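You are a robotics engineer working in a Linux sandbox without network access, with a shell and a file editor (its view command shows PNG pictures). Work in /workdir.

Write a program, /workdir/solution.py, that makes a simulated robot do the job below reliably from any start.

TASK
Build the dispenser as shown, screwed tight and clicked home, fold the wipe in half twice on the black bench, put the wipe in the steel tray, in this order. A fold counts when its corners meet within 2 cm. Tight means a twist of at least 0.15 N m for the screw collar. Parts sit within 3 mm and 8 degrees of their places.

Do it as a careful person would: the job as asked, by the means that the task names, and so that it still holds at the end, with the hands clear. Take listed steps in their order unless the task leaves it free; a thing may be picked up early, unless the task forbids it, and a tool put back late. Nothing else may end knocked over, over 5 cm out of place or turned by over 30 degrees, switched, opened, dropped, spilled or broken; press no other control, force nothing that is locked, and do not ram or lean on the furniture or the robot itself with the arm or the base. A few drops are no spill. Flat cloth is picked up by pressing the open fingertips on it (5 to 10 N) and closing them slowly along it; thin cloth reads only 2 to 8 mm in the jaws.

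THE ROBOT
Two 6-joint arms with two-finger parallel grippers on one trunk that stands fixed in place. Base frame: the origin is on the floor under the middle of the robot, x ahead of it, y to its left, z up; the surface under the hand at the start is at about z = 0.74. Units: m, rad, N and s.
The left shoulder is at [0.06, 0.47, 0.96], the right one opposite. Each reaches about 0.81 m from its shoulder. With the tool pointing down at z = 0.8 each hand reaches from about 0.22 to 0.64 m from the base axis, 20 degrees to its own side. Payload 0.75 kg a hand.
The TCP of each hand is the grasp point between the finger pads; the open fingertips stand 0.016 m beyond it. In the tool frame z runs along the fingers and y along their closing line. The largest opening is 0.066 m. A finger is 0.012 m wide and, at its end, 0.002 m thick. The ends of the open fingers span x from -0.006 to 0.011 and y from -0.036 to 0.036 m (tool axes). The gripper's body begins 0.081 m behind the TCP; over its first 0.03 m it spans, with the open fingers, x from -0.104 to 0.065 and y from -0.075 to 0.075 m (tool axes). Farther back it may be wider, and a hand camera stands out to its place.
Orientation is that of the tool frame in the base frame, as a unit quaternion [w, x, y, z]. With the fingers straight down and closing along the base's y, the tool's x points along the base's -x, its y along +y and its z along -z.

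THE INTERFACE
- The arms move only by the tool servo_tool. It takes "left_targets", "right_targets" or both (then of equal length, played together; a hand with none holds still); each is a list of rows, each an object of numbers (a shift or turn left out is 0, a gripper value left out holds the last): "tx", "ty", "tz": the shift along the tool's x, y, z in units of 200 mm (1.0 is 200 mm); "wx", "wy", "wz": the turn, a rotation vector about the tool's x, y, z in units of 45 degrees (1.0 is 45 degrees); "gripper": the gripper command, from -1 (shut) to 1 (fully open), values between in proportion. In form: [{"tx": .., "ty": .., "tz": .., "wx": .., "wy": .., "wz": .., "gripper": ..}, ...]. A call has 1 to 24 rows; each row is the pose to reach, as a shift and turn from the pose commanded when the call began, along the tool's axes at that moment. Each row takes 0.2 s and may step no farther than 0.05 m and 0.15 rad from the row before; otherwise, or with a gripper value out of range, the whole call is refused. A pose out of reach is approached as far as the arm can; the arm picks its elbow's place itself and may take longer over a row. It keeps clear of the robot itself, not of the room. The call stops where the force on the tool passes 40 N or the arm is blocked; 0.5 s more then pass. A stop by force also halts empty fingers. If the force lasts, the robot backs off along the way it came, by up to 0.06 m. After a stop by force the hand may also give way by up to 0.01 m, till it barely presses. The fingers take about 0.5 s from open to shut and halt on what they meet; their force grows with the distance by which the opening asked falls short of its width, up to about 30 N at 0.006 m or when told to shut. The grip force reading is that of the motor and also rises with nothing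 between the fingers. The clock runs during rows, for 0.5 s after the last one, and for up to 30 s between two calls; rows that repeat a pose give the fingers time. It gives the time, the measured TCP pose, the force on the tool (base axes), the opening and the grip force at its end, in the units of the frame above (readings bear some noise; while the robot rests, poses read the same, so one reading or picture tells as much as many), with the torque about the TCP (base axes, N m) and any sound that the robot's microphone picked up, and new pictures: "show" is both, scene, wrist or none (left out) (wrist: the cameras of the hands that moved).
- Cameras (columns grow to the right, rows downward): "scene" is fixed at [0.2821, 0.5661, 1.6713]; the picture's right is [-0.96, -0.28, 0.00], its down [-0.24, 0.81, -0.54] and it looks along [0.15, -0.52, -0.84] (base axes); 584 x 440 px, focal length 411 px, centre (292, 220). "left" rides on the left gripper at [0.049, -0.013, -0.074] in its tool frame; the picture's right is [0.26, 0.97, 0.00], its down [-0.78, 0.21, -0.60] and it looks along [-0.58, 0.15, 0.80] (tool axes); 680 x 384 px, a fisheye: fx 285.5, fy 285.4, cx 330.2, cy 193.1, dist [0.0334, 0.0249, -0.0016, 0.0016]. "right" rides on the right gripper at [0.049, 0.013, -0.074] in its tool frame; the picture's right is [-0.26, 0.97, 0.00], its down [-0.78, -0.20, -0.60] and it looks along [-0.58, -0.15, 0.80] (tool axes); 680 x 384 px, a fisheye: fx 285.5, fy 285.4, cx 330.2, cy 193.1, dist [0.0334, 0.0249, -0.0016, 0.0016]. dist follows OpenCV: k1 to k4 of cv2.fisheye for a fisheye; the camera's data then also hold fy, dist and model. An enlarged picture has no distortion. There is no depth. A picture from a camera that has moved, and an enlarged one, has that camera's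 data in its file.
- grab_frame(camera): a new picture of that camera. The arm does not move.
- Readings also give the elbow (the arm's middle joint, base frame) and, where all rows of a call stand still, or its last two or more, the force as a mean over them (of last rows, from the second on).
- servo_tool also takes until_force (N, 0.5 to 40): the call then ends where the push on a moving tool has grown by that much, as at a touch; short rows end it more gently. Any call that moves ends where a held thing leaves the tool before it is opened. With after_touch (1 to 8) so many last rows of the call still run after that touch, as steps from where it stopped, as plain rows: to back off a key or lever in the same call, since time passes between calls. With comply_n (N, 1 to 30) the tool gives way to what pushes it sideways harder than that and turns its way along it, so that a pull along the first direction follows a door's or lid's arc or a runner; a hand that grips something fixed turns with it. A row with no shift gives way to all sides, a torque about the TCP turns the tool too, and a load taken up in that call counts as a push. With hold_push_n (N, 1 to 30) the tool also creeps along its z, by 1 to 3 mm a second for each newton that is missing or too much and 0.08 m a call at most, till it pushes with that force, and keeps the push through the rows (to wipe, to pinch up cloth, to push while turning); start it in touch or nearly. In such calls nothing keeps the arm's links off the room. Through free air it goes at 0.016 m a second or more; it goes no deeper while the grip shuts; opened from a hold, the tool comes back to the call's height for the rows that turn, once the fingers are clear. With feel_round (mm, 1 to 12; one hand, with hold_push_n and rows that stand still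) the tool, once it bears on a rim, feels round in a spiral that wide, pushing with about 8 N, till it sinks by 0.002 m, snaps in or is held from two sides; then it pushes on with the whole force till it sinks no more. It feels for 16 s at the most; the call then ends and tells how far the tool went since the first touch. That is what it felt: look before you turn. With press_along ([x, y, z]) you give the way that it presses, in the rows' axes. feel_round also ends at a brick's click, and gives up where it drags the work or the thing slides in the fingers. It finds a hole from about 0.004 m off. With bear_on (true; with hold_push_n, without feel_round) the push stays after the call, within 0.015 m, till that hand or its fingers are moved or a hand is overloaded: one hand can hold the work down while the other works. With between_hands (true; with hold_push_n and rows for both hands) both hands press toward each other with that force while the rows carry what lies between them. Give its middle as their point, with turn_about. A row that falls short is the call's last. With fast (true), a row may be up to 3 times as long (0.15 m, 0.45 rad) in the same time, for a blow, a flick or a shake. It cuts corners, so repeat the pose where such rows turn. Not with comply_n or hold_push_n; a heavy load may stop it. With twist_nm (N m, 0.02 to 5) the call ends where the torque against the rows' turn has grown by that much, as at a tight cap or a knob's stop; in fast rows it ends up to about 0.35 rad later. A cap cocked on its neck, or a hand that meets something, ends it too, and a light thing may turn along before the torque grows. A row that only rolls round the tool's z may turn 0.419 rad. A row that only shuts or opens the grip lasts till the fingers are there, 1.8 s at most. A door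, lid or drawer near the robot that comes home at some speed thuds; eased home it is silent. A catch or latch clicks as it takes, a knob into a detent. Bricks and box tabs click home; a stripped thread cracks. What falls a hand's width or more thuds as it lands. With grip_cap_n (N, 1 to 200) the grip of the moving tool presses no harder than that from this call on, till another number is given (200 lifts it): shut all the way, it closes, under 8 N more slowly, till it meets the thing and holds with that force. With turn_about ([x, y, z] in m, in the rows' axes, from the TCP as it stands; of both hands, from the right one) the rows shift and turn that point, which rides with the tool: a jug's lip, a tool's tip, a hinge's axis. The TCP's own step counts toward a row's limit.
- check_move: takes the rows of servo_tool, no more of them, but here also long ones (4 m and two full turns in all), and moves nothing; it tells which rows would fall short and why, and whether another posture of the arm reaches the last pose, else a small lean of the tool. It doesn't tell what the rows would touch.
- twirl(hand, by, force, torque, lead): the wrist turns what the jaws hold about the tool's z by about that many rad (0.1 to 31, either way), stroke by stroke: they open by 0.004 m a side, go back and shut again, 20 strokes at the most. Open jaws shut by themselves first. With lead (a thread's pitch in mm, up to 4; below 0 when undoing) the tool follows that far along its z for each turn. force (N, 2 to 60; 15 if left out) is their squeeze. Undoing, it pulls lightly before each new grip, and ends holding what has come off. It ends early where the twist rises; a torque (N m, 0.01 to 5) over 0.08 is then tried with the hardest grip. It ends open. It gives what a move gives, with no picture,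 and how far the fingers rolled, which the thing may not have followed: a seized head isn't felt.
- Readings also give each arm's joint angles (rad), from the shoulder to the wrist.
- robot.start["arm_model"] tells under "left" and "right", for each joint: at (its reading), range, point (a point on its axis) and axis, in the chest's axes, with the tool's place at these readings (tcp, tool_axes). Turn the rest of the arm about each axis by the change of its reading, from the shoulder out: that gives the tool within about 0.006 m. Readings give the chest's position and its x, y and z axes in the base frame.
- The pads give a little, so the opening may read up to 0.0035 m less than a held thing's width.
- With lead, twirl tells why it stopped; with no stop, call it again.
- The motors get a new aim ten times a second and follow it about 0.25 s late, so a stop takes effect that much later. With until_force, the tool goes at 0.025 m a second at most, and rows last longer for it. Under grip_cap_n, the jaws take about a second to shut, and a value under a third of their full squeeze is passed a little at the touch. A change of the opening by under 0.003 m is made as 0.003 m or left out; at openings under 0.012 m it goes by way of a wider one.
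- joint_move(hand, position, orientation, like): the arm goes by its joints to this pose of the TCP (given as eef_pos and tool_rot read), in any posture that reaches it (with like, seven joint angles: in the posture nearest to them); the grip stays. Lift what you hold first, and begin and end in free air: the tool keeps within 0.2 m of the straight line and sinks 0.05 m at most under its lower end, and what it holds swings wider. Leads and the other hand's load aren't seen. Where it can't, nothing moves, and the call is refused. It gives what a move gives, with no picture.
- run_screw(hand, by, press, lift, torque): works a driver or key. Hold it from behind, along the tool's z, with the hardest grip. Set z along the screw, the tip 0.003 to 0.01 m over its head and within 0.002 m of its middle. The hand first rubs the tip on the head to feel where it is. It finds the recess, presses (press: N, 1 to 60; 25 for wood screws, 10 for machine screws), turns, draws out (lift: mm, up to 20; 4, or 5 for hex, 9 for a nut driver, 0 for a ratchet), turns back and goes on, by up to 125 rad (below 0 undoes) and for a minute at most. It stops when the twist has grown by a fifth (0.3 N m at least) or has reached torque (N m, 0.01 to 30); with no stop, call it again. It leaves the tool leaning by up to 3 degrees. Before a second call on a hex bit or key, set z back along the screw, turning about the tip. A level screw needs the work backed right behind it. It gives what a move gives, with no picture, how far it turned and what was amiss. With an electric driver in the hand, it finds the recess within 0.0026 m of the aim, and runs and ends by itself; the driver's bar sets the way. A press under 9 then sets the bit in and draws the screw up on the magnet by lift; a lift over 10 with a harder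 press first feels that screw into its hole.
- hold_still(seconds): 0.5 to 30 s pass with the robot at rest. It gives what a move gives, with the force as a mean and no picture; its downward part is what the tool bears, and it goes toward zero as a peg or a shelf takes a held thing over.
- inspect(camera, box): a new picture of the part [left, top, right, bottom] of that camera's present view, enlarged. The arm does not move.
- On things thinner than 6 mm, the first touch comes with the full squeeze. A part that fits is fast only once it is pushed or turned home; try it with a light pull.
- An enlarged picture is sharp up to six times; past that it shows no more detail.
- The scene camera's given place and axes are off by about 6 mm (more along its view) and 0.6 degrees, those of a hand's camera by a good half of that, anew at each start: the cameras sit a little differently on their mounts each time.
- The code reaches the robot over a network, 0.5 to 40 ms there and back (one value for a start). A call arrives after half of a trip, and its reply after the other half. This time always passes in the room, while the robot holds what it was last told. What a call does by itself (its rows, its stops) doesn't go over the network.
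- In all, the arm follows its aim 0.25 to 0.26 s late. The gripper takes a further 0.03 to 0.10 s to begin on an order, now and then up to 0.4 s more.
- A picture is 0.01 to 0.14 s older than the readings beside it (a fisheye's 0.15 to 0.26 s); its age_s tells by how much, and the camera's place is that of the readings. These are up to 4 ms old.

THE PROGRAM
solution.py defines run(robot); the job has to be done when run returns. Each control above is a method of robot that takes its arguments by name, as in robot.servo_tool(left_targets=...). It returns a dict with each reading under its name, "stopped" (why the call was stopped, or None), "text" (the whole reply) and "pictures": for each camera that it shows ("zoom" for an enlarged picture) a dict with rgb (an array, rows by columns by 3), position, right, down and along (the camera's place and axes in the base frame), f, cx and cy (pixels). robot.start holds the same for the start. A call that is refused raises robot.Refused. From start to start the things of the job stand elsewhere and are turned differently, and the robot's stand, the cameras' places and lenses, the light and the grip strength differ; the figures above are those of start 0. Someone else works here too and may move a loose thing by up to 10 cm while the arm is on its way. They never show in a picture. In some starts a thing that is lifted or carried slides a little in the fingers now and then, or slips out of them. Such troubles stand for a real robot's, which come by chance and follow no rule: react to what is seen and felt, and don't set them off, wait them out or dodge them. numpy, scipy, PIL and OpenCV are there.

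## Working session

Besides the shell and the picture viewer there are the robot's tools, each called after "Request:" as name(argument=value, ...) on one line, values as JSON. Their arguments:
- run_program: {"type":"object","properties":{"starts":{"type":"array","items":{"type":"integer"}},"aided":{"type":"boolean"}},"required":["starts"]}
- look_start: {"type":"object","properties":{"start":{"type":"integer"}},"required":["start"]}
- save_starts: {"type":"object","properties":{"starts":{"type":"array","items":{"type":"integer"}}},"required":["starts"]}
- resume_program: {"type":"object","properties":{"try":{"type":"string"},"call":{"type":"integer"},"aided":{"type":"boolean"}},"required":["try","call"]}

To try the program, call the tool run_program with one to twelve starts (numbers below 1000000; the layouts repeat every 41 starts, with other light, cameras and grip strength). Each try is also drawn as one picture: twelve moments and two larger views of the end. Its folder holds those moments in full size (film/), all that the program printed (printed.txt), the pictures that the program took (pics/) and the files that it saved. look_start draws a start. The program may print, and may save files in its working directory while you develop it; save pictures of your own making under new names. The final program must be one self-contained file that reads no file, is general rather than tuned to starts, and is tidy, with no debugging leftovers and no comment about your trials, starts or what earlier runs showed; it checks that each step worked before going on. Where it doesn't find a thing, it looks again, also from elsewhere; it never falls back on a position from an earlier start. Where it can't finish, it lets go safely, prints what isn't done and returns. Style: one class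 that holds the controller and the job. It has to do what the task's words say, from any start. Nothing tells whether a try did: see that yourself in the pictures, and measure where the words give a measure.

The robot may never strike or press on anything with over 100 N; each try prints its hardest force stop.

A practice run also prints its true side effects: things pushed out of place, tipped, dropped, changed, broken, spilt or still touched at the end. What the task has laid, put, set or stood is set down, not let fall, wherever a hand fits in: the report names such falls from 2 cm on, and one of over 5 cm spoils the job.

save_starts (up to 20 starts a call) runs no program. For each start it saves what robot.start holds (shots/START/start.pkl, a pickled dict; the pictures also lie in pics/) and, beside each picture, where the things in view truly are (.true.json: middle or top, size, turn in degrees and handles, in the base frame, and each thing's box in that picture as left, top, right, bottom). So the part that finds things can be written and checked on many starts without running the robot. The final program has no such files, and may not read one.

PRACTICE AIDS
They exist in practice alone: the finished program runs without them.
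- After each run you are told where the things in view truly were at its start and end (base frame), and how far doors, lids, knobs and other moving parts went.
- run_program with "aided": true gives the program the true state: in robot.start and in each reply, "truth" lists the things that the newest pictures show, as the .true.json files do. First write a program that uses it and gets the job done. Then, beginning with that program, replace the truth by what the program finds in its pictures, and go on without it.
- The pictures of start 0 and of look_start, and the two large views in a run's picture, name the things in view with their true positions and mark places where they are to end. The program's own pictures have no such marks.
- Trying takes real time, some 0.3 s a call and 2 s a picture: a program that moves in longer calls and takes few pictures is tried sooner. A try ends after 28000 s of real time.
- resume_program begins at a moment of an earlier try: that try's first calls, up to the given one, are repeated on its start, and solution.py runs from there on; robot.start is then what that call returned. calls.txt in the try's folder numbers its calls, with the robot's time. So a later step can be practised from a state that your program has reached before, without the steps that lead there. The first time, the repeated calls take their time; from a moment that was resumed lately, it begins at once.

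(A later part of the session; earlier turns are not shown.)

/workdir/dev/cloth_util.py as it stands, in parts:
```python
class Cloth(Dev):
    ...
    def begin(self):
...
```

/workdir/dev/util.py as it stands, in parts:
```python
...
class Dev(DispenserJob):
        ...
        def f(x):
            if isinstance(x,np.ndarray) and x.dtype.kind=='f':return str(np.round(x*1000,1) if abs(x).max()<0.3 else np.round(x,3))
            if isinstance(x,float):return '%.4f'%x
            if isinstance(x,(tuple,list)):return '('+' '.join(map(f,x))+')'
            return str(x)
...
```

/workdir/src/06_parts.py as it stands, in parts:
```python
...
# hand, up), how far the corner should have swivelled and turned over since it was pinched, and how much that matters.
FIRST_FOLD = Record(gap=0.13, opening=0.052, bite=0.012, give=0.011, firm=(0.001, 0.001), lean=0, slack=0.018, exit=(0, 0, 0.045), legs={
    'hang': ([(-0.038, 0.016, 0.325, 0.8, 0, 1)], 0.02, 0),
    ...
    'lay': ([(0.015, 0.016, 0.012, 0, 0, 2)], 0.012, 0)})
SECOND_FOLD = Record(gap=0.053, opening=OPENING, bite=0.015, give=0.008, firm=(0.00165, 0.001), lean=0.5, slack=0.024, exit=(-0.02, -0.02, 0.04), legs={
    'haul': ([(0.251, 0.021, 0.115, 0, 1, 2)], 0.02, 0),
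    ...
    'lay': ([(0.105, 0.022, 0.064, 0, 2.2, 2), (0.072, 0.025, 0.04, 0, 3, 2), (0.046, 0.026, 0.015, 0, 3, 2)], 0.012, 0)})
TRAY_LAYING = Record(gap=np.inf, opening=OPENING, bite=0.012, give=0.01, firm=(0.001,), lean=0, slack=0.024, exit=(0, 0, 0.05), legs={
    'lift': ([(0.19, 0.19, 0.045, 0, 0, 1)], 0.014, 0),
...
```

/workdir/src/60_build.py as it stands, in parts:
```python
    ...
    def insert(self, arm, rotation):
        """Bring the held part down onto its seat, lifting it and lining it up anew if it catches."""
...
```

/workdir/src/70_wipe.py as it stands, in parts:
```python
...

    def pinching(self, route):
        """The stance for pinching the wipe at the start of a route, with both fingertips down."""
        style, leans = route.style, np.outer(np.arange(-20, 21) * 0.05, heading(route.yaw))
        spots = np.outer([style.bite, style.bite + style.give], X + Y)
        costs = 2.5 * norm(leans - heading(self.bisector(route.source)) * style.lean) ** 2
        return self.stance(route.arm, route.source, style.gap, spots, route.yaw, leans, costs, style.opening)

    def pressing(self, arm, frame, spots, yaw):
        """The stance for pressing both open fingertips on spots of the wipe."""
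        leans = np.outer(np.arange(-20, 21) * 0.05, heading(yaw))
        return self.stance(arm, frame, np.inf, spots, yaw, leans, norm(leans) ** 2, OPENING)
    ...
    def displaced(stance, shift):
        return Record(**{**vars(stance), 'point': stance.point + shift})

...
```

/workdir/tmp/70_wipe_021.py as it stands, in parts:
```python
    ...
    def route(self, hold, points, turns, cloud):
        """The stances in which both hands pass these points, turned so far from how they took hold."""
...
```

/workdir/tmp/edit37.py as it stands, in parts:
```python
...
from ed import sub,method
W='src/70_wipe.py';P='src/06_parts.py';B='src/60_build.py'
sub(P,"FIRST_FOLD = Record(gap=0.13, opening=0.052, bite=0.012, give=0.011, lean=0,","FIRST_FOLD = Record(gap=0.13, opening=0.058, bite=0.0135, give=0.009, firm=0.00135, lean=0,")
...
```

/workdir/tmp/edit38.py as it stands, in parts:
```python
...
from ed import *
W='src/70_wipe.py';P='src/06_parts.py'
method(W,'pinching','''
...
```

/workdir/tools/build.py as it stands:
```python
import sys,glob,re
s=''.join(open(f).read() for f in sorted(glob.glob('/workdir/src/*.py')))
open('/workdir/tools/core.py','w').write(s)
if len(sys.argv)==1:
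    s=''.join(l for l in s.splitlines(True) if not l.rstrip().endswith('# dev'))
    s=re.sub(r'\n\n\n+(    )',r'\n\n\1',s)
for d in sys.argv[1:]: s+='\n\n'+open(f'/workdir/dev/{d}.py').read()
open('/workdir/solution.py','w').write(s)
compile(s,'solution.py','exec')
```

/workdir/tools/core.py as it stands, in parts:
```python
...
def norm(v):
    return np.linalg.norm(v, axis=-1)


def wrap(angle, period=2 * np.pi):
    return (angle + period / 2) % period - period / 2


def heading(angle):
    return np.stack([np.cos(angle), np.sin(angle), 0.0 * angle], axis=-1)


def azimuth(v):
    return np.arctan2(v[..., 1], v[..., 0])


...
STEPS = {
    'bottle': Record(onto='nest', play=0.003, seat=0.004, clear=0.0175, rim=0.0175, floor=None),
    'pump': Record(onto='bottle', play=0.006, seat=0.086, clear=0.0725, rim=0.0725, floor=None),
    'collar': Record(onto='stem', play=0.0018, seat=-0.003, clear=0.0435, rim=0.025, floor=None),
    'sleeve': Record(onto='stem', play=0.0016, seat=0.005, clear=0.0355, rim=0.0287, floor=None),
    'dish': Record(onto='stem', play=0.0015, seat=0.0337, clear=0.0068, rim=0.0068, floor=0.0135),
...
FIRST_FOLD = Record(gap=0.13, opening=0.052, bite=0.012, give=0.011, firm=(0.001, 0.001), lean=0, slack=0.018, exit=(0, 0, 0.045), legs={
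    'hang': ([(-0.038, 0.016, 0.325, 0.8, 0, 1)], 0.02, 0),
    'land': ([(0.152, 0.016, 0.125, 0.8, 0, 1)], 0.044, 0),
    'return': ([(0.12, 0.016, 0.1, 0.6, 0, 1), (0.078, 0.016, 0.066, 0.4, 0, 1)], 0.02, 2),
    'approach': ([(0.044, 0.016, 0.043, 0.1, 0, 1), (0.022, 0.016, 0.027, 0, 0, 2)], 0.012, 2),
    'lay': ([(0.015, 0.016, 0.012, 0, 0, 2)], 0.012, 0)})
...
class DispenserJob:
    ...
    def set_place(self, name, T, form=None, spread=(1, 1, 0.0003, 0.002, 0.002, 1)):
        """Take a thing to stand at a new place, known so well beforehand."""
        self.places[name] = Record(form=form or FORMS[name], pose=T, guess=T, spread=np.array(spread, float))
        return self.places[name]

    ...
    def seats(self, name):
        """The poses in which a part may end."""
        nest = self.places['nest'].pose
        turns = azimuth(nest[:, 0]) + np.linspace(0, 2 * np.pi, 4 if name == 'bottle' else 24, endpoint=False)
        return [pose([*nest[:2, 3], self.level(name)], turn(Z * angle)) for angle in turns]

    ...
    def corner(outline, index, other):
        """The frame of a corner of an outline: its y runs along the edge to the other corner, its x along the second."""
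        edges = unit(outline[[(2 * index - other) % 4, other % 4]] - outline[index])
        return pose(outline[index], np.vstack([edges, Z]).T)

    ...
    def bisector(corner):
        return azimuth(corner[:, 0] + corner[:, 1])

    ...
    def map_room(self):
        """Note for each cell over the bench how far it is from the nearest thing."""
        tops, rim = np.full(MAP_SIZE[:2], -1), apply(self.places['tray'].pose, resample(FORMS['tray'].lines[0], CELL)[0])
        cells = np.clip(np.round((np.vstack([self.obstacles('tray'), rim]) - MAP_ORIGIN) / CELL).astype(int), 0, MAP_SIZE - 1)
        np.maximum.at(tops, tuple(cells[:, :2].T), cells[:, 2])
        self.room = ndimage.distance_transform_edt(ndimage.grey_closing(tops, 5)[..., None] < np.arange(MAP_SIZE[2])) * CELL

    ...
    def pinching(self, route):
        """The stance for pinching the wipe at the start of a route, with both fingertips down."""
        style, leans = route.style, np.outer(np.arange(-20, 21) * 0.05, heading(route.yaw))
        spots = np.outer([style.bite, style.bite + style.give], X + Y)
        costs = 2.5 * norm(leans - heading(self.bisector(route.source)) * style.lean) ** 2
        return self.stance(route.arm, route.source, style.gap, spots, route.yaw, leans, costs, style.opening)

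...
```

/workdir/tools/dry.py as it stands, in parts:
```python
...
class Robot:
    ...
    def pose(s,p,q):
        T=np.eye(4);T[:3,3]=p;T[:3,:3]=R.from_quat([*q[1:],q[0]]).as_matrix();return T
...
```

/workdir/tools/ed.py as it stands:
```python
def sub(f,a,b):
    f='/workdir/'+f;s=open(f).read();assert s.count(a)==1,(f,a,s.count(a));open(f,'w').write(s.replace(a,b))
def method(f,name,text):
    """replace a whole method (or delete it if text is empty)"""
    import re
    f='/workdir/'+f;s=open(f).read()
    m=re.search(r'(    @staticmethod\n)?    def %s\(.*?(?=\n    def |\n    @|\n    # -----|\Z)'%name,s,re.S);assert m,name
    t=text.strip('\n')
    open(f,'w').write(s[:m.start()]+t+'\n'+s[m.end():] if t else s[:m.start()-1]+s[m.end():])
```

```bash
cd /workdir && cat > dev/plan4.py <<'EOF'
def built(j):
    for n in STEPS:
        j.places.pop(n);j.set_place('stem' if n=='pump' else n,j.seats(n)[0])
def main(j,robot):
    j.begin();built(j);j.map_room()
    o=j.wipe;print(j.layout,(o[:,:2]*1000).round().tolist(),'nest',(j.places['nest'].pose[:2,3]*1000).round(),'stand',(j.places['stand'].pose[:2,3]*1000).round(),'tray',(j.places['tray'].pose[:2,3]*1000).round(),'leaf',(j.places['leaflet'].pose[:2,3]*1000).round(), 'sh',j.left.shoulder,j.right.shoulder)
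    st=FIRST_FOLD
    for i in range(4):
      for other in (i-1,i+1):
        C=j.corner(o,i,other)
        arm=j.left if o[i,1]>o[other%4,1] else j.right
        way=azimuth(C[:3,3]-arm.shoulder);out=[]
        for yaw in way+wrap(j.bisector(C)-way+np.array([0,np.pi])):
            cs=[]
            for sk in (-0.2,-0.1,0,0.1,0.2):
                s=j.pinching(Record(arm=arm,source=C,style=st,yaw=yaw+sk));cs.append('%.0f(%.1f)'%(s.cost,s.lean@heading(yaw+sk)))
            out.append('rel %4.0f '%np.degrees(yaw-way)+' '.join(cs))
        print('  ',i,other%4,arm.name[0],'d %.2f'%norm((C[:3,3]-arm.shoulder)[:2]),' | '.join(out))
EOF
python tools/build.py cache util cloth_util plan4 && for s in 8 12 13; do python tools/dry.py $s 2>&1 | tail -9; done
```

```text
8 [[547.0, -113.0], [513.0, 187.0], [212.0, 159.0], [245.0, -142.0]] nest [415. 292.] stand [536. 435.] tray [ 406. -287.] leaf [794. 213.] sh [0.0599 0.4699 0.9598] [ 0.0599 -0.4701  0.9598]
   0 3 l d 0.76 rel -169 902(-0.7) 1179(-0.7) 1529(-0.7) 1779(-0.7) 2108(-0.8) | rel   11 913(0.7) 1202(0.8) 1471(0.8) 1806(0.8) 2134(0.8)
   0 1 r d 0.60 rel  105 305(-0.0) 268(-0.2) 220(-0.2) 2(-0.3) 2(-0.4) | rel  -75 305(0.1) 257(0.4) 210(0.4) 2(0.4) 2(0.4)
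   1 0 l d 0.53 rel  -97 0(-0.1) 0(-0.1) 0(-0.1) 0(-0.1) 1(0.0) | rel   83 1(0.1) 1(0.0) 1(-0.1) 0(-0.1) 0(-0.1)
   1 2 l d 0.53 rel  -97 0(-0.1) 0(-0.1) 0(-0.1) 0(-0.1) 1(0.0) | rel   83 1(0.1) 1(0.0) 1(-0.1) 0(-0.1) 0(-0.1)
   2 1 r d 0.65 rel -116 531(-0.6) 675(-0.5) 1064(-0.5) 832(-0.3) 852(-0.2) | rel   64 639(0.8) 695(0.6) 1103(0.6) 794(0.3) 614(0.3)
   2 3 l d 0.35 rel   25 461(-0.2) 440(-0.1) 454(-0.4) 283(-0.4) 2(-0.5) | rel -155 413(0.2) 412(0.2) 395(0.5) 182(0.5) 1(0.5)
   3 2 r d 0.38 rel  -10 1(-0.3) 1(-0.3) 1(-0.4) 288(-0.2) 461(0.0) | rel  170 1(0.2) 2(0.3) 3(0.3) 513(-0.3) 945(-0.1)
   3 0 r d 0.38 rel  -10 131(-0.1) 131(-0.2) 131(-0.2) 131(-0.4) 131(-0.5) | rel  170 1(0.2) 2(0.3) 3(0.3) 513(-0.3) 945(-0.1)
12 [[232.0, -146.0], [535.0, -119.0], [501.0, 182.0], [198.0, 154.0]] nest [410. 297.] stand [529. 443.] tray [ 408. -284.] leaf [750. 128.] sh [0.0598 0.4699 0.9599] [ 0.0598 -0.4701  0.9599]
   0 3 r d 0.37 rel  -11 1(-0.4) 131(-0.4) 307(-0.4) 461(-0.1) 461(-0.1) | rel  169 2(0.4) 141(0.4) 442(-0.0) 563(-0.6) 980(-0.9)
   0 1 r d 0.37 rel  -11 368(-0.2) 404(-0.2) 361(-0.3) 359(-0.5) 362(-0.6) | rel  169 2(0.4) 141(0.4) 442(-0.0) 563(-0.6) 980(-0.9)
   1 0 l d 0.76 rel -168 907(-0.7) 1182(-0.7) 1534(-0.8) 1784(-0.8) 2114(-0.8) | rel   12 916(0.8) 1206(0.8) 1474(0.8) 1811(0.8) 2140(0.9)
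   1 2 r d 0.59 rel  104 98(0.0) 2(-0.0) 2(-0.2) 2(-0.2) 1(-0.3) | rel  -76 98(0.1) 2(0.1) 2(0.2) 2(0.2) 1(0.3)
   2 1 l d 0.53 rel  -96 0(-0.1) 0(-0.1) 0(-0.1) 0(-0.1) 0(-0.1) | rel   84 0(0.1) 0(0.1) 0(-0.1) 0(-0.1) 0(-0.1)
   2 3 l d 0.53 rel  -96 0(-0.1) 0(-0.1) 0(-0.1) 0(-0.1) 0(-0.1) | rel   84 0(0.1) 0(0.1) 0(-0.1) 0(-0.1) 0(-0.1)
   3 2 r d 0.64 rel -117 463(-0.5) 670(-0.5) 707(-0.4) 893(-0.1) 943(0.0) | rel   63 463(0.6) 678(0.4) 743(0.5) 865(0.5) 843(0.4)
   3 0 l d 0.34 rel   27 490(-0.2) 461(-0.2) 461(-0.2) 376(-0.5) 182(-0.5) | rel -153 463(0.3) 442(0.4) 461(0.2) 412(0.5) 182(0.5)
13 [[371.0, -283.0], [675.0, -274.0], [660.0, 28.0], [358.0, 18.0]] nest [562. 142.] stand [681. 287.] tray [ 555. -436.] leaf [855.  74.] sh [0.0601 0.4699 0.96  ] [ 0.0601 -0.4701  0.96  ]
   0 3 r d 0.36 rel   16 0(-0.1) 0(-0.1) 0(-0.1) 0(-0.1) 0(-0.1) | rel -164 2(-0.2) 1(-0.2) 1(-0.1) 1(-0.1) 0(0.0)
   0 1 r d 0.36 rel   16 0(-0.1) 0(-0.0) 0(-0.1) 0(-0.1) 0(-0.1) | rel -164 2(-0.2) 1(-0.2) 1(-0.1) 1(-0.1) 0(0.0)
   1 0 l d 0.96 rel -172 633(-0.1) 433(-0.1) 433(-0.1) 433(-0.1) 433(-0.0) | rel    8 433(-0.1) 433(-0.1) 433(-0.1) 433(-0.1) 433(-0.1)
   1 2 r d 0.65 rel  120 433(0.0) 433(-0.0) 804(-0.5) 476(-0.4) 3(-0.5) | rel  -60 433(-0.1) 433(-0.1) 766(0.5) 238(0.5) 223(0.6)
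   2 1 l d 0.75 rel  -96 433(-0.1) 433(-0.1) 433(-0.1) 433(-0.1) 433(-0.1) | rel   84 433(-0.1) 433(-0.1) 433(-0.1) 433(-0.1) 433(-0.1)
   2 3 l d 0.75 rel  -96 433(-0.1) 433(-0.1) 433(-0.1) 433(-0.1) 433(-0.1) | rel   84 433(-0.1) 433(-0.1) 433(-0.1) 433(-0.1) 433(-0.1)
   3 2 r d 0.57 rel -101 1(-0.2) 1(-0.2) 1(-0.1) 1(-0.1) 1(0.0) | rel   79 1(0.2) 1(0.2) 1(0.1) 1(0.1) 1(-0.1)
   3 0 l d 0.54 rel   14 1(0.2) 1(0.2) 1(0.2) 1(0.2) 1(0.2) | rel -166 222(-0.6) 2(-0.4) 1(-0.4) 1(-0.2) 1(-0.2)
```

```bash
cd /workdir && cat > tmp/edit38b.py <<'EOF'
import sys;sys.path.insert(0,'tools')
from ed import *
W='src/70_wipe.py';P='src/06_parts.py';B='src/60_build.py'
method(W,'pinching','''
    def pinching(self, route):
        """The stance for pinching the wipe at the start of a route, with a fingertip down on either side of the corner."""
        style, inward = route.style, self.bisector(route.source)
        skews, tilts = np.mgrid[-style.skew:style.skew + 0.01:0.1, -1:1:41j].reshape(2, -1)
        spots, leans = np.outer([style.bite, style.bite + style.give], X + Y), heading(route.yaw + skews) * tilts[:, None]
        costs = 2.5 * norm(leans - heading(inward) * style.lean) ** 2 + 500 * skews ** 2
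        stance = self.stance(route.arm, route.source, style.gap, spots, route.yaw + skews, leans, costs, style.opening)
        return self.displaced(stance, heading(inward - np.pi / 2) * 1.8 * style.bite * (stance.yaw - route.yaw))
''')
sub(P,"firm=(0.001, 0.001), lean=0,","firm=(0.001, 0.001), lean=0, skew=0.2,")
sub(P,"firm=(0.00165, 0.001), lean=0.5,","firm=(0.00165, 0.001), lean=0.5, skew=0,")
sub(P,"firm=(0.001,), lean=0,","firm=(0.001,), lean=0, skew=0.2,")
EOF
python tmp/edit38b.py && python tools/build.py cache util cloth_util plan3 && (for s in 8 0; do python tools/dry.py $s 2>&1 | tail -1; done > tmp/pa.txt & for s in 12 13; do python tools/dry.py $s 2>&1 | tail -1; done > tmp/pb.txt; wait; cat tmp/pa.txt tmp/pb.txt); grep -h -E "entered|caught|press|MISHAP|held cover|slipped" runs/037_start42/log.txt | tail -60 | cut -c1-200
```

```text
8 40+24s 900 186 18 35.5 lo2.9 ro8.2 turn -52 [[413, -127], [627, 87]] ro10.6 lo7.1 [[532, -8], [429, 94], [322, -13], [425, -115]]
0 42+4s 900 251 18 27.1 lo2.9 ro1.1 turn -58 [[571, 176], [309, 24]] lo9.2 ro8.2 [[454, 108], [527, -17], [396, -93], [323, 32]]
12 27+1s 900 79 24 30.9 lo2.6 ro2.2 turn -51 [[393, -127], [607, 87]] ro10.4 lo7.8 [[512, -8], [409, 94], [302, -13], [405, -115]]
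13 10+14s 470 55 22 52.4 lo4.0 ri4.3 turn 72 [[374, -161], [666, -239]] ro6.8 lo15.7 [[536, -204], [573, -64], [427, -25], [390, -165]]
394 610s TRUTH cover caught bottle [0.466 0.244 0.787] 0 179.0000 (pump [ 0.  1. 27.] 0 -95.0000) (cover [  1.   0. 105.] 1 -135.0000) #13
399 614s held cover sup 0.98 n 123 [ 0.   0.  -0.2  3.3  0.8 30.6] at [0.469 0.189 0.907]
407 625s entered -0.6695 [-0.1 -0.6  0. ] [ 1.8 -1.4  0. ] 2.6000
408 625s TRUTH cover caught bottle [0.466 0.244 0.787] 1 179.0000 (pump [ 0.  1. 28.] 1 -95.0000) (cover [  1.   0. 105.] 1 -148.0000) #14
413 630s held cover sup 1.00 n 124 [ 0.   0.1  0.1  4.7  9.8 16.4] at [0.467 0.188 0.907]
419 638s entered 4.6959 [0.  0.4 0. ] [ 0.8 -0.3  0. ] 1.8000
421 639s held cover sup 0.98 n 123 [  0.   -0.1   0.3 -61.  -59.  -39.6] at [0.469 0.239 0.886]
422 639s TRUTH cover caught bottle [0.466 0.244 0.787] 0 180.0000 (pump [ 0.  1. 27.] 0 -94.0000) (cover [  0.   1. 100.] 4 -145.0000) #15
427 644s held cover sup 0.53 n 117 [ -0.4  -0.6  -1.6  62.  146.1   3.2] at [0.469 0.188 0.904] #16
429 646s TRUTH slipped [0.475 0.22  0.923] {'name': 'dust cover', 'centre': [0.355, 0.065, 0.748], 'size': [0.054, 0.054, 0.015], 'yaw': 180.0, 'tilt': 0, 'foot_top_z': [0.741, 0.756]}
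432 649s MISHAP the cover slipped out of the fingers
481 718s held cover sup 1.00 n 128 [  1.4   0.7   0.2   6.8  12.5 -29. ] at [0.47  0.188 0.909]
487 728s entered -4.4951 [-0.2  0.2  0. ] [ 0.4 -2.5  0. ] 5.4000
488 728s TRUTH cover caught bottle [0.466 0.251 0.79 ] 10 180.0000 (pump [ 0.  5. 27.] 10 -94.0000) (cover [  1. -10. 106.] 1 -150.0000) #19
493 732s held cover sup 1.00 n 127 [ 0.   0.   0.1 -2.8 14.2  0.1] at [0.506 0.203 0.903]
505 748s entered -3.7449 [-0.5  0.5  0. ] [ 0.6 -4.3  0. ] 7.5000
506 748s TRUTH cover caught bottle [0.466 0.249 0.79 ] 9 180.0000 (pump [ 0.  5. 27.] 9 -94.0000) (cover [  1.  -9. 105.] 0 -143.0000) #21
511 752s held cover sup 0.99 n 127 [-0.  -0.  -0.1 10.6  6.1  3.3] at [0.468 0.19  0.908]
516 760s entered -0.3726 [-0.4 -0.4  0. ] [ 0.6 -0.7  0. ] 3.6000
517 760s TRUTH cover caught bottle [0.466 0.245 0.787] 0 180.0000 (pump [ 0.  1. 27.] 0 -94.0000) (cover [  0.   0. 105.] 0 -156.0000) #22
522 764s held cover sup 0.99 n 122 [-0.  -0.1 -3.5 -5.2  4.3 -5. ] at [0.47  0.191 0.904]
528 773s entered 1.9730 [-0.1  0.2  0. ] [-0.7  0.3  0. ] 0.6000
529 773s TRUTH cover caught bottle [0.466 0.245 0.787] 0 -180.0000 (pump [ 0.  1. 27.] 0 -94.0000) (cover [-1.  1. 99.] 0 -152.0000) #23
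534 777s held cover sup 0.99 n 123 [ 0.2  0.  -3.  -2.3  6.8  7.8] at [0.505 0.204 0.903]
541 787s entered -0.2993 [ 0.1 -0.6  0. ] [-0.5 -0.4  0. ] 2.7000
542 787s TRUTH cover caught bottle [0.466 0.245 0.787] 0 -180.0000 (pump [ 0.  1. 27.] 0 -94.0000) (cover [ -1.   0. 104.] 1 -142.0000) #24
547 791s held cover sup 1.00 n 122 [ -0.   -0.   -0.2   0.5 -17.3 -11.9] at [0.468 0.191 0.907]
553 800s entered -0.3843 [ 0.2 -0.2  0. ] [ 1.1 -0.7  0. ] 4.0000
554 800s TRUTH cover caught bottle [0.466 0.245 0.787] 0 180.0000 (pump [ 0.  1. 27.] 0 -94.0000) (cover [  2.  -1. 105.] 0 -154.0000) #25
559 805s held cover sup 1.00 n 122 [-0.  -0.  -0.   0.6 -0.1 -0.2] at [0.469 0.19  0.908]
565 814s entered -0.7332 [-0.7 -0.   0. ] [-0.3  0.4  0. ] 1.9000
566 814s TRUTH cover caught bottle [0.466 0.245 0.787] 0 -180.0000 (pump [ 0.  0. 28.] 0 -94.0000) (cover [ -1.   2. 105.] 0 -154.0000) #26
571 818s held cover sup 1.00 n 122 [-0.   0.   0.1 -4.1  5.7  0. ] at [0.505 0.205 0.905]
578 828s entered -0.4991 [ 0.5 -0.4  0. ] [0.3 0.1 0. ] 2.7000
579 828s TRUTH cover caught bottle [0.466 0.245 0.787] 0 -180.0000 (pump [ 0.  0. 27.] 0 -94.0000) (cover [  0.  -1. 104.] 0 -143.0000) #27
584 832s held cover sup 1.00 n 122 [-0.  -0.  -0.1  2.8 -6.8 -0.8] at [0.467 0.191 0.905]
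590 841s entered -0.4718 [-0.5 -0.1  0. ] [-0.4  0.1  0. ] 1.6000
591 841s TRUTH cover caught bottle [0.466 0.244 0.787] 0 180.0000 (pump [ 1.  1. 28.] 0 -94.0000) (cover [  1.   2. 105.] 0 -152.0000) #28
596 845s held cover sup 0.99 n 121 [ 0.  -0.  -0.  -0.7 -4.7  2.9] at [0.469 0.187 0.907]
602 854s entered 1.8344 [0.1 0.1 0. ] [ 2.5 -0.4  0. ] 3.7000
603 854s TRUTH cover caught bottle [0.466 0.244 0.787] 0 -180.0000 (pump [ 0.  1. 28.] 0 -94.0000) (cover [ 1.  1. 99.] 1 -155.0000) #29
608 859s held cover sup 1.00 n 122 [-0.  -0.  -3.4 -4.5  2.2  2.5] at [0.505 0.205 0.901]
614 868s entered -0.5571 [0.2 0.2 0. ] [ 1.  -0.5  0. ] 2.6000
615 868s TRUTH cover caught bottle [0.466 0.244 0.787] 0 -180.0000 (pump [ 0.  1. 27.] 0 -94.0000) (cover [  1.  -1. 105.] 0 -143.0000) #30
620 872s held cover sup 1.00 n 123 [-0.   0.  -0.   4.1 14.9 -6.1] at [0.468 0.19  0.908]
626 881s entered -0.2099 [-0.1 -0.2  0. ] [ 1.1 -0.9  0. ] 3.2000
627 881s TRUTH cover caught bottle [0.466 0.244 0.787] 0 -180.0000 (pump [ 0.  1. 28.] 0 -94.0000) (cover [  1.   1. 104.] 1 -150.0000) #31
632 885s held cover sup 1.00 n 122 [-0.1  0.   0.  10.  17.2 -8.3] at [0.471 0.188 0.904]
637 893s entered -0.5719 [-0.4  0.2  0. ] [0.6 0.2 0. ] 2.7000
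638 893s TRUTH cover caught bottle [0.466 0.244 0.787] 0 180.0000 (pump [ 0.  1. 27.] 0 -94.0000) (cover [ -1.   0. 105.] 0 -157.0000) #32
643 897s held cover sup 1.00 n 122 [-0.   0.   0.  -1.4  7.7 -9.6] at [0.468 0.189 0.908]
649 906s entered 0.7551 [-0.2 -0.3  0. ] [-0.2  0.7  0. ] -0.7000
650 906s TRUTH cover caught bottle [0.466 0.245 0.787] 0 -180.0000 (pump [ 0.  0. 28.] 0 -94.0000) (cover [  1.   0. 104.] 4 -144.0000) #33
654 912s held cover sup 1.00 n 121 [-0.1  0.2 -0.1 36.7 47.8  4.9] at [0.355 0.059 0.768]
659 918s MISHAP the cover would not go on
671 933s held cover sup 1.00 n 131 [ 1.2  0.8  0.1 -0.1 -2.8 -5.7] at [0.471 0.191 0.907]
675 939s entered 4.8896 [ 0.5 -0.1  0. ] [0.2 0.  0. ] -0.7000
677 940s held cover sup 1.00 n 131 [-0.  -0.  -0.   0.  -2.5 -0.5] at [0.469 0.239 0.886]
679 943s press 10 [ 0.1  0.2  0.8 -0.2 -1.1 -1.2] [ 0.8 -1.1 13.8]
680 945s press 17 [ 0.5  0.4 -0.1 -0.2 -1.2 -1. ] [ 5.9 -3.3 21.4]
```

```bash
cd /workdir && for d in runs/037_start*; do echo -n "$d "; for p in bottle pump collar sleeve dish cover; do echo -n "$p $(grep -c "TRUTH $p caught" $d/log.txt) "; done; echo; done; grep -h -B12 "TRUTH cover caught" runs/037_start4[46]/log.txt | grep -E "sight dish|entered|caught" | cut -c1-170 | head -40; cat dev/util.py | head -80
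```

```text
runs/037_start41 bottle 0 pump 0 collar 0 sleeve 0 dish 7 cover 7 
runs/037_start42 bottle 0 pump 0 collar 0 sleeve 2 dish 2 cover 18 
runs/037_start44 bottle 0 pump 0 collar 0 sleeve 0 dish 0 cover 3 
runs/037_start46 bottle 0 pump 0 collar 0 sleeve 0 dish 0 cover 3 
runs/037_start49 bottle 0 pump 0 collar 1 sleeve 6 dish 0 cover 2 
runs/037_start50 bottle 0 pump 0 collar 0 sleeve 0 dish 0 cover 6 
runs/037_start52 bottle 0 pump 0 collar 0 sleeve 1 dish 0 cover 0 
runs/037_start53 bottle 0 pump 0 collar 4 sleeve 12 dish 0 cover 2 
runs/037_start55 bottle 0 pump 0 collar 0 sleeve 0 dish 1 cover 0 
runs/037_start57 bottle 0 pump 0 collar 0 sleeve 0 dish 1 cover 1 
runs/037_start58 bottle 0 pump 0 collar 0 sleeve 0 dish 0 cover 3 
runs/037_start60 bottle 0 pump 0 collar 0 sleeve 0 dish 0 cover 3 
255 428s sight dish sup 0.95 n 372 [ 0.  -0.2 -0.1  2.  -2.3 -6.2] at [0.468 0.241 0.878]
261 436s entered 0.6800 [-0.2 -0.1  0. ] [ 2.4 -0.1  0. ] 3.2000
262 436s TRUTH cover caught bottle [0.465 0.244 0.787] 1 -91.0000 (pump [ 0. -1. 28.] 1 11.0000) (cover [  1.  -2. 104.] 2 -125.0000) #6
266 441s sight dish sup 0.94 n 333 [ 0.1 -0.1  0.   1.8 -1.8  3.2] at [0.468 0.241 0.878]
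272 448s entered -0.0522 [ 0.1 -0.2  0. ] [ 3.5 -0.3  0. ] 4.1000
273 448s TRUTH cover caught bottle [0.466 0.244 0.787] 1 -91.0000 (pump [ 0. -1. 28.] 1 11.0000) (cover [  1.  -2. 105.] 1 -118.0000) #7
277 453s sight dish sup 0.93 n 441 [ 0.2 -0.1  0.1  1.3 -1.8 -3.6] at [0.468 0.24  0.878]
284 462s entered 0.4167 [ 0.3 -0.1  0. ] [ 1.3 -0.2  0. ] 1.3000
285 462s TRUTH cover caught bottle [0.465 0.244 0.787] 0 -91.0000 (pump [ 0. -1. 27.] 0 11.0000) (cover [  0.  -2. 104.] 1 -130.0000) #8
329 544s sight dish sup 0.90 n 406 [-0.3 -0.3  0.   1.8 -2.9 -1.5] at [0.464 0.294 0.878]
335 552s entered 2.1226 [0.3 0.2 0. ] [2.1 0.2 0. ] 0.9000
336 552s TRUTH cover caught bottle [0.465 0.296 0.787] 0 -91.0000 (pump [ 0.  0. 27.] 0 -42.0000) (cover [  1.  -1. 101.] 8 78.0000) #8
340 556s sight dish sup 0.88 n 452 [ 0.3 -0.  -0.1  0.4 -0.9  0.5] at [0.464 0.294 0.878]
346 564s entered -0.3075 [-0.4 -0.4  0. ] [ 1.9 -1.   0. ] 1.8000
347 564s TRUTH cover caught bottle [0.466 0.296 0.787] 1 -91.0000 (pump [ 0.  0. 28.] 1 -42.0000) (cover [  0.  -1. 105.] 1 85.0000) #9
351 569s sight dish sup 0.90 n 448 [ 0.2  0.1  0.5  1.1 -2.8  8.7] at [0.464 0.294 0.878]
357 577s entered 0.4857 [ 0.3 -0.4  0. ] [1.6 0.1 0. ] 4.0000
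358 577s TRUTH cover caught bottle [0.466 0.296 0.787] 0 -91.0000 (pump [ 0.  0. 28.] 0 -42.0000) (cover [  0.   0. 105.] 0 72.0000) #10
import pickle,time,traceback
np.set_printoptions(precision=4,suppress=True,linewidth=200)
NAMES=dict(bottle='dispenser bottle',pump='dispenser pump',sleeve='travel lock sleeve',collar='screw collar',dish='pump dish',cover='dust cover',wipe='wipe',tray='steel tray',stand='pump stand')
KNOWN=('clock','left_','right_','chest','stops so far','left joints allow','right joints allow')
class Dev(DispenserJob):
    n=0;calls=0;clock=0;snaps=True
    def __init__(self,robot):
        DispenserJob.__init__(self,robot);self.scene0={k:v for k,v in robot.start['pictures']['scene'].items() if k!='rgb'}
    def call(self,control,**a):
        r=DispenserJob.call(self,control,**a);self.clock=r['clock'];self.calls+=1
        x=[l for l in r['text'].split('\n') if l and not l.startswith(KNOWN)]
        if x:self.note('  !!',control,' | '.join(x))
        return r
    def look(self,*a,**k):
        self.calls+=1;return DispenserJob.look(self,*a,**k)
    def note(self,*w):
        def f(x):
            if isinstance(x,np.ndarray) and x.dtype.kind=='f':return str(np.round(x*1000,1) if abs(x).max()<0.3 else np.round(x,3))
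            if isinstance(x,float):return '%.4f'%x
            if isinstance(x,(tuple,list)):return '('+' '.join(map(f,x))+')'
            return str(x)
        open('log.txt','a').write('%d %.0fs '%(self.calls,self.clock)+' '.join(map(f,w))+'\n')
    def trace(self,tag,view,form,fit,guess,others=()):
        self.note(tag,'sup %.2f n %d'%(fit.support,fit.count),offset(guess,fit.pose,form.middle),'at',apply(fit.pose,form.middle),'#%d'%self.n)
        im=view.rgb[...,::-1].clip(0,255).astype(np.uint8).copy();e=self.edges(view,form,fit.pose,others)
        for p in self.project(view,apply(fit.pose,e.points)):cv2.circle(im,tuple(np.round(p*16).astype(int).tolist()),22,(255,0,255),-1,cv2.LINE_AA,4)
        cv2.imwrite('t%02d_%s.jpg'%(self.n,tag.replace(' ','_')),im)
        pickle.dump(dict(view={**vars(view),'arm':view.arm.name,'smooth':None,'rgb':cv2.imencode('.jpg',view.rgb.clip(0,255).astype(np.uint8),[1,96])[1]},errors=view.arm.errors.copy(),guess=guess,fit=vars(fit),others=[([k for k in FORMS if FORMS[k] is f][0],T) for f,T in others]),open('t%02d.pkl'%self.n,'wb'));self.n+=1
    def snap(self,tag,c,size):
        sc=self.scene0;C=self.given_pose(sc);self.calls+=1
        d=apply(inverse(C),c);u=np.clip(sc['cx']+sc['f']*d[0]/d[2],20,564);v=np.clip(sc['cy']+sc['f']*d[1]/d[2],20,420);h=size/d[2]*sc['f']
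        r=self.robot.inspect(camera='scene',box=[float(x) for x in(max(0,u-h*1.33),max(0,v-h),min(584,u+h*1.33),min(440,v+h))])
        cv2.imwrite('t%02d_%s.jpg'%(self.n,tag),r['pictures']['zoom']['rgb'][...,::-1]);self.n+=1
        return {k:t for t in r.get('truth',[]) for k in NAMES if NAMES[k]==t['name']}
    def probe(self,name,tag):
        if tag=='slipped':
            T=self.snap(name+'_'+tag,self.tool(self.left)[:3,3],0.15);self.note('TRUTH slipped',self.tool(self.left)[:3,3],T.get(name));return
        if name in('bottle','pump') and tag!='done':return
        T=self.snap(name+'_'+tag,self.places['nest'].pose[:3,3]+Z*0.085,0.075)
        if 'bottle' in T:
            b=np.array(T['bottle']['centre']);self.note('TRUTH',name,tag,'bottle',b,T['bottle']['tilt'],T['bottle']['yaw'],*[(k,np.array(T[k]['centre'])-b,T[k]['tilt'],T[k]['yaw']) for k in STEPS if k in T and k in('pump',name) and k!='bottle' and norm((T[k]['centre']-b)[:2])<0.03],'#%d'%(self.n-1))
    def save(self,tag):
        keep={k:v for k,v in vars(self).items() if k!='robot'}
        class P(pickle.Pickler):
            def persistent_id(s,o):
                if isinstance(o,Record):
                    for k in FORMS:
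                        if FORMS[k] is o:return k
        P(open('state_%s.pkl'%tag,'wb')).dump(keep);self.note('SAVED',tag)
    @classmethod
    def load(cls,robot,data):
        import io
        class U(pickle.Unpickler):
            def persistent_load(s,k):return FORMS[k]
        j=cls.__new__(cls);vars(j).update(U(io.BytesIO(data)).load());j.robot=robot;return j
```

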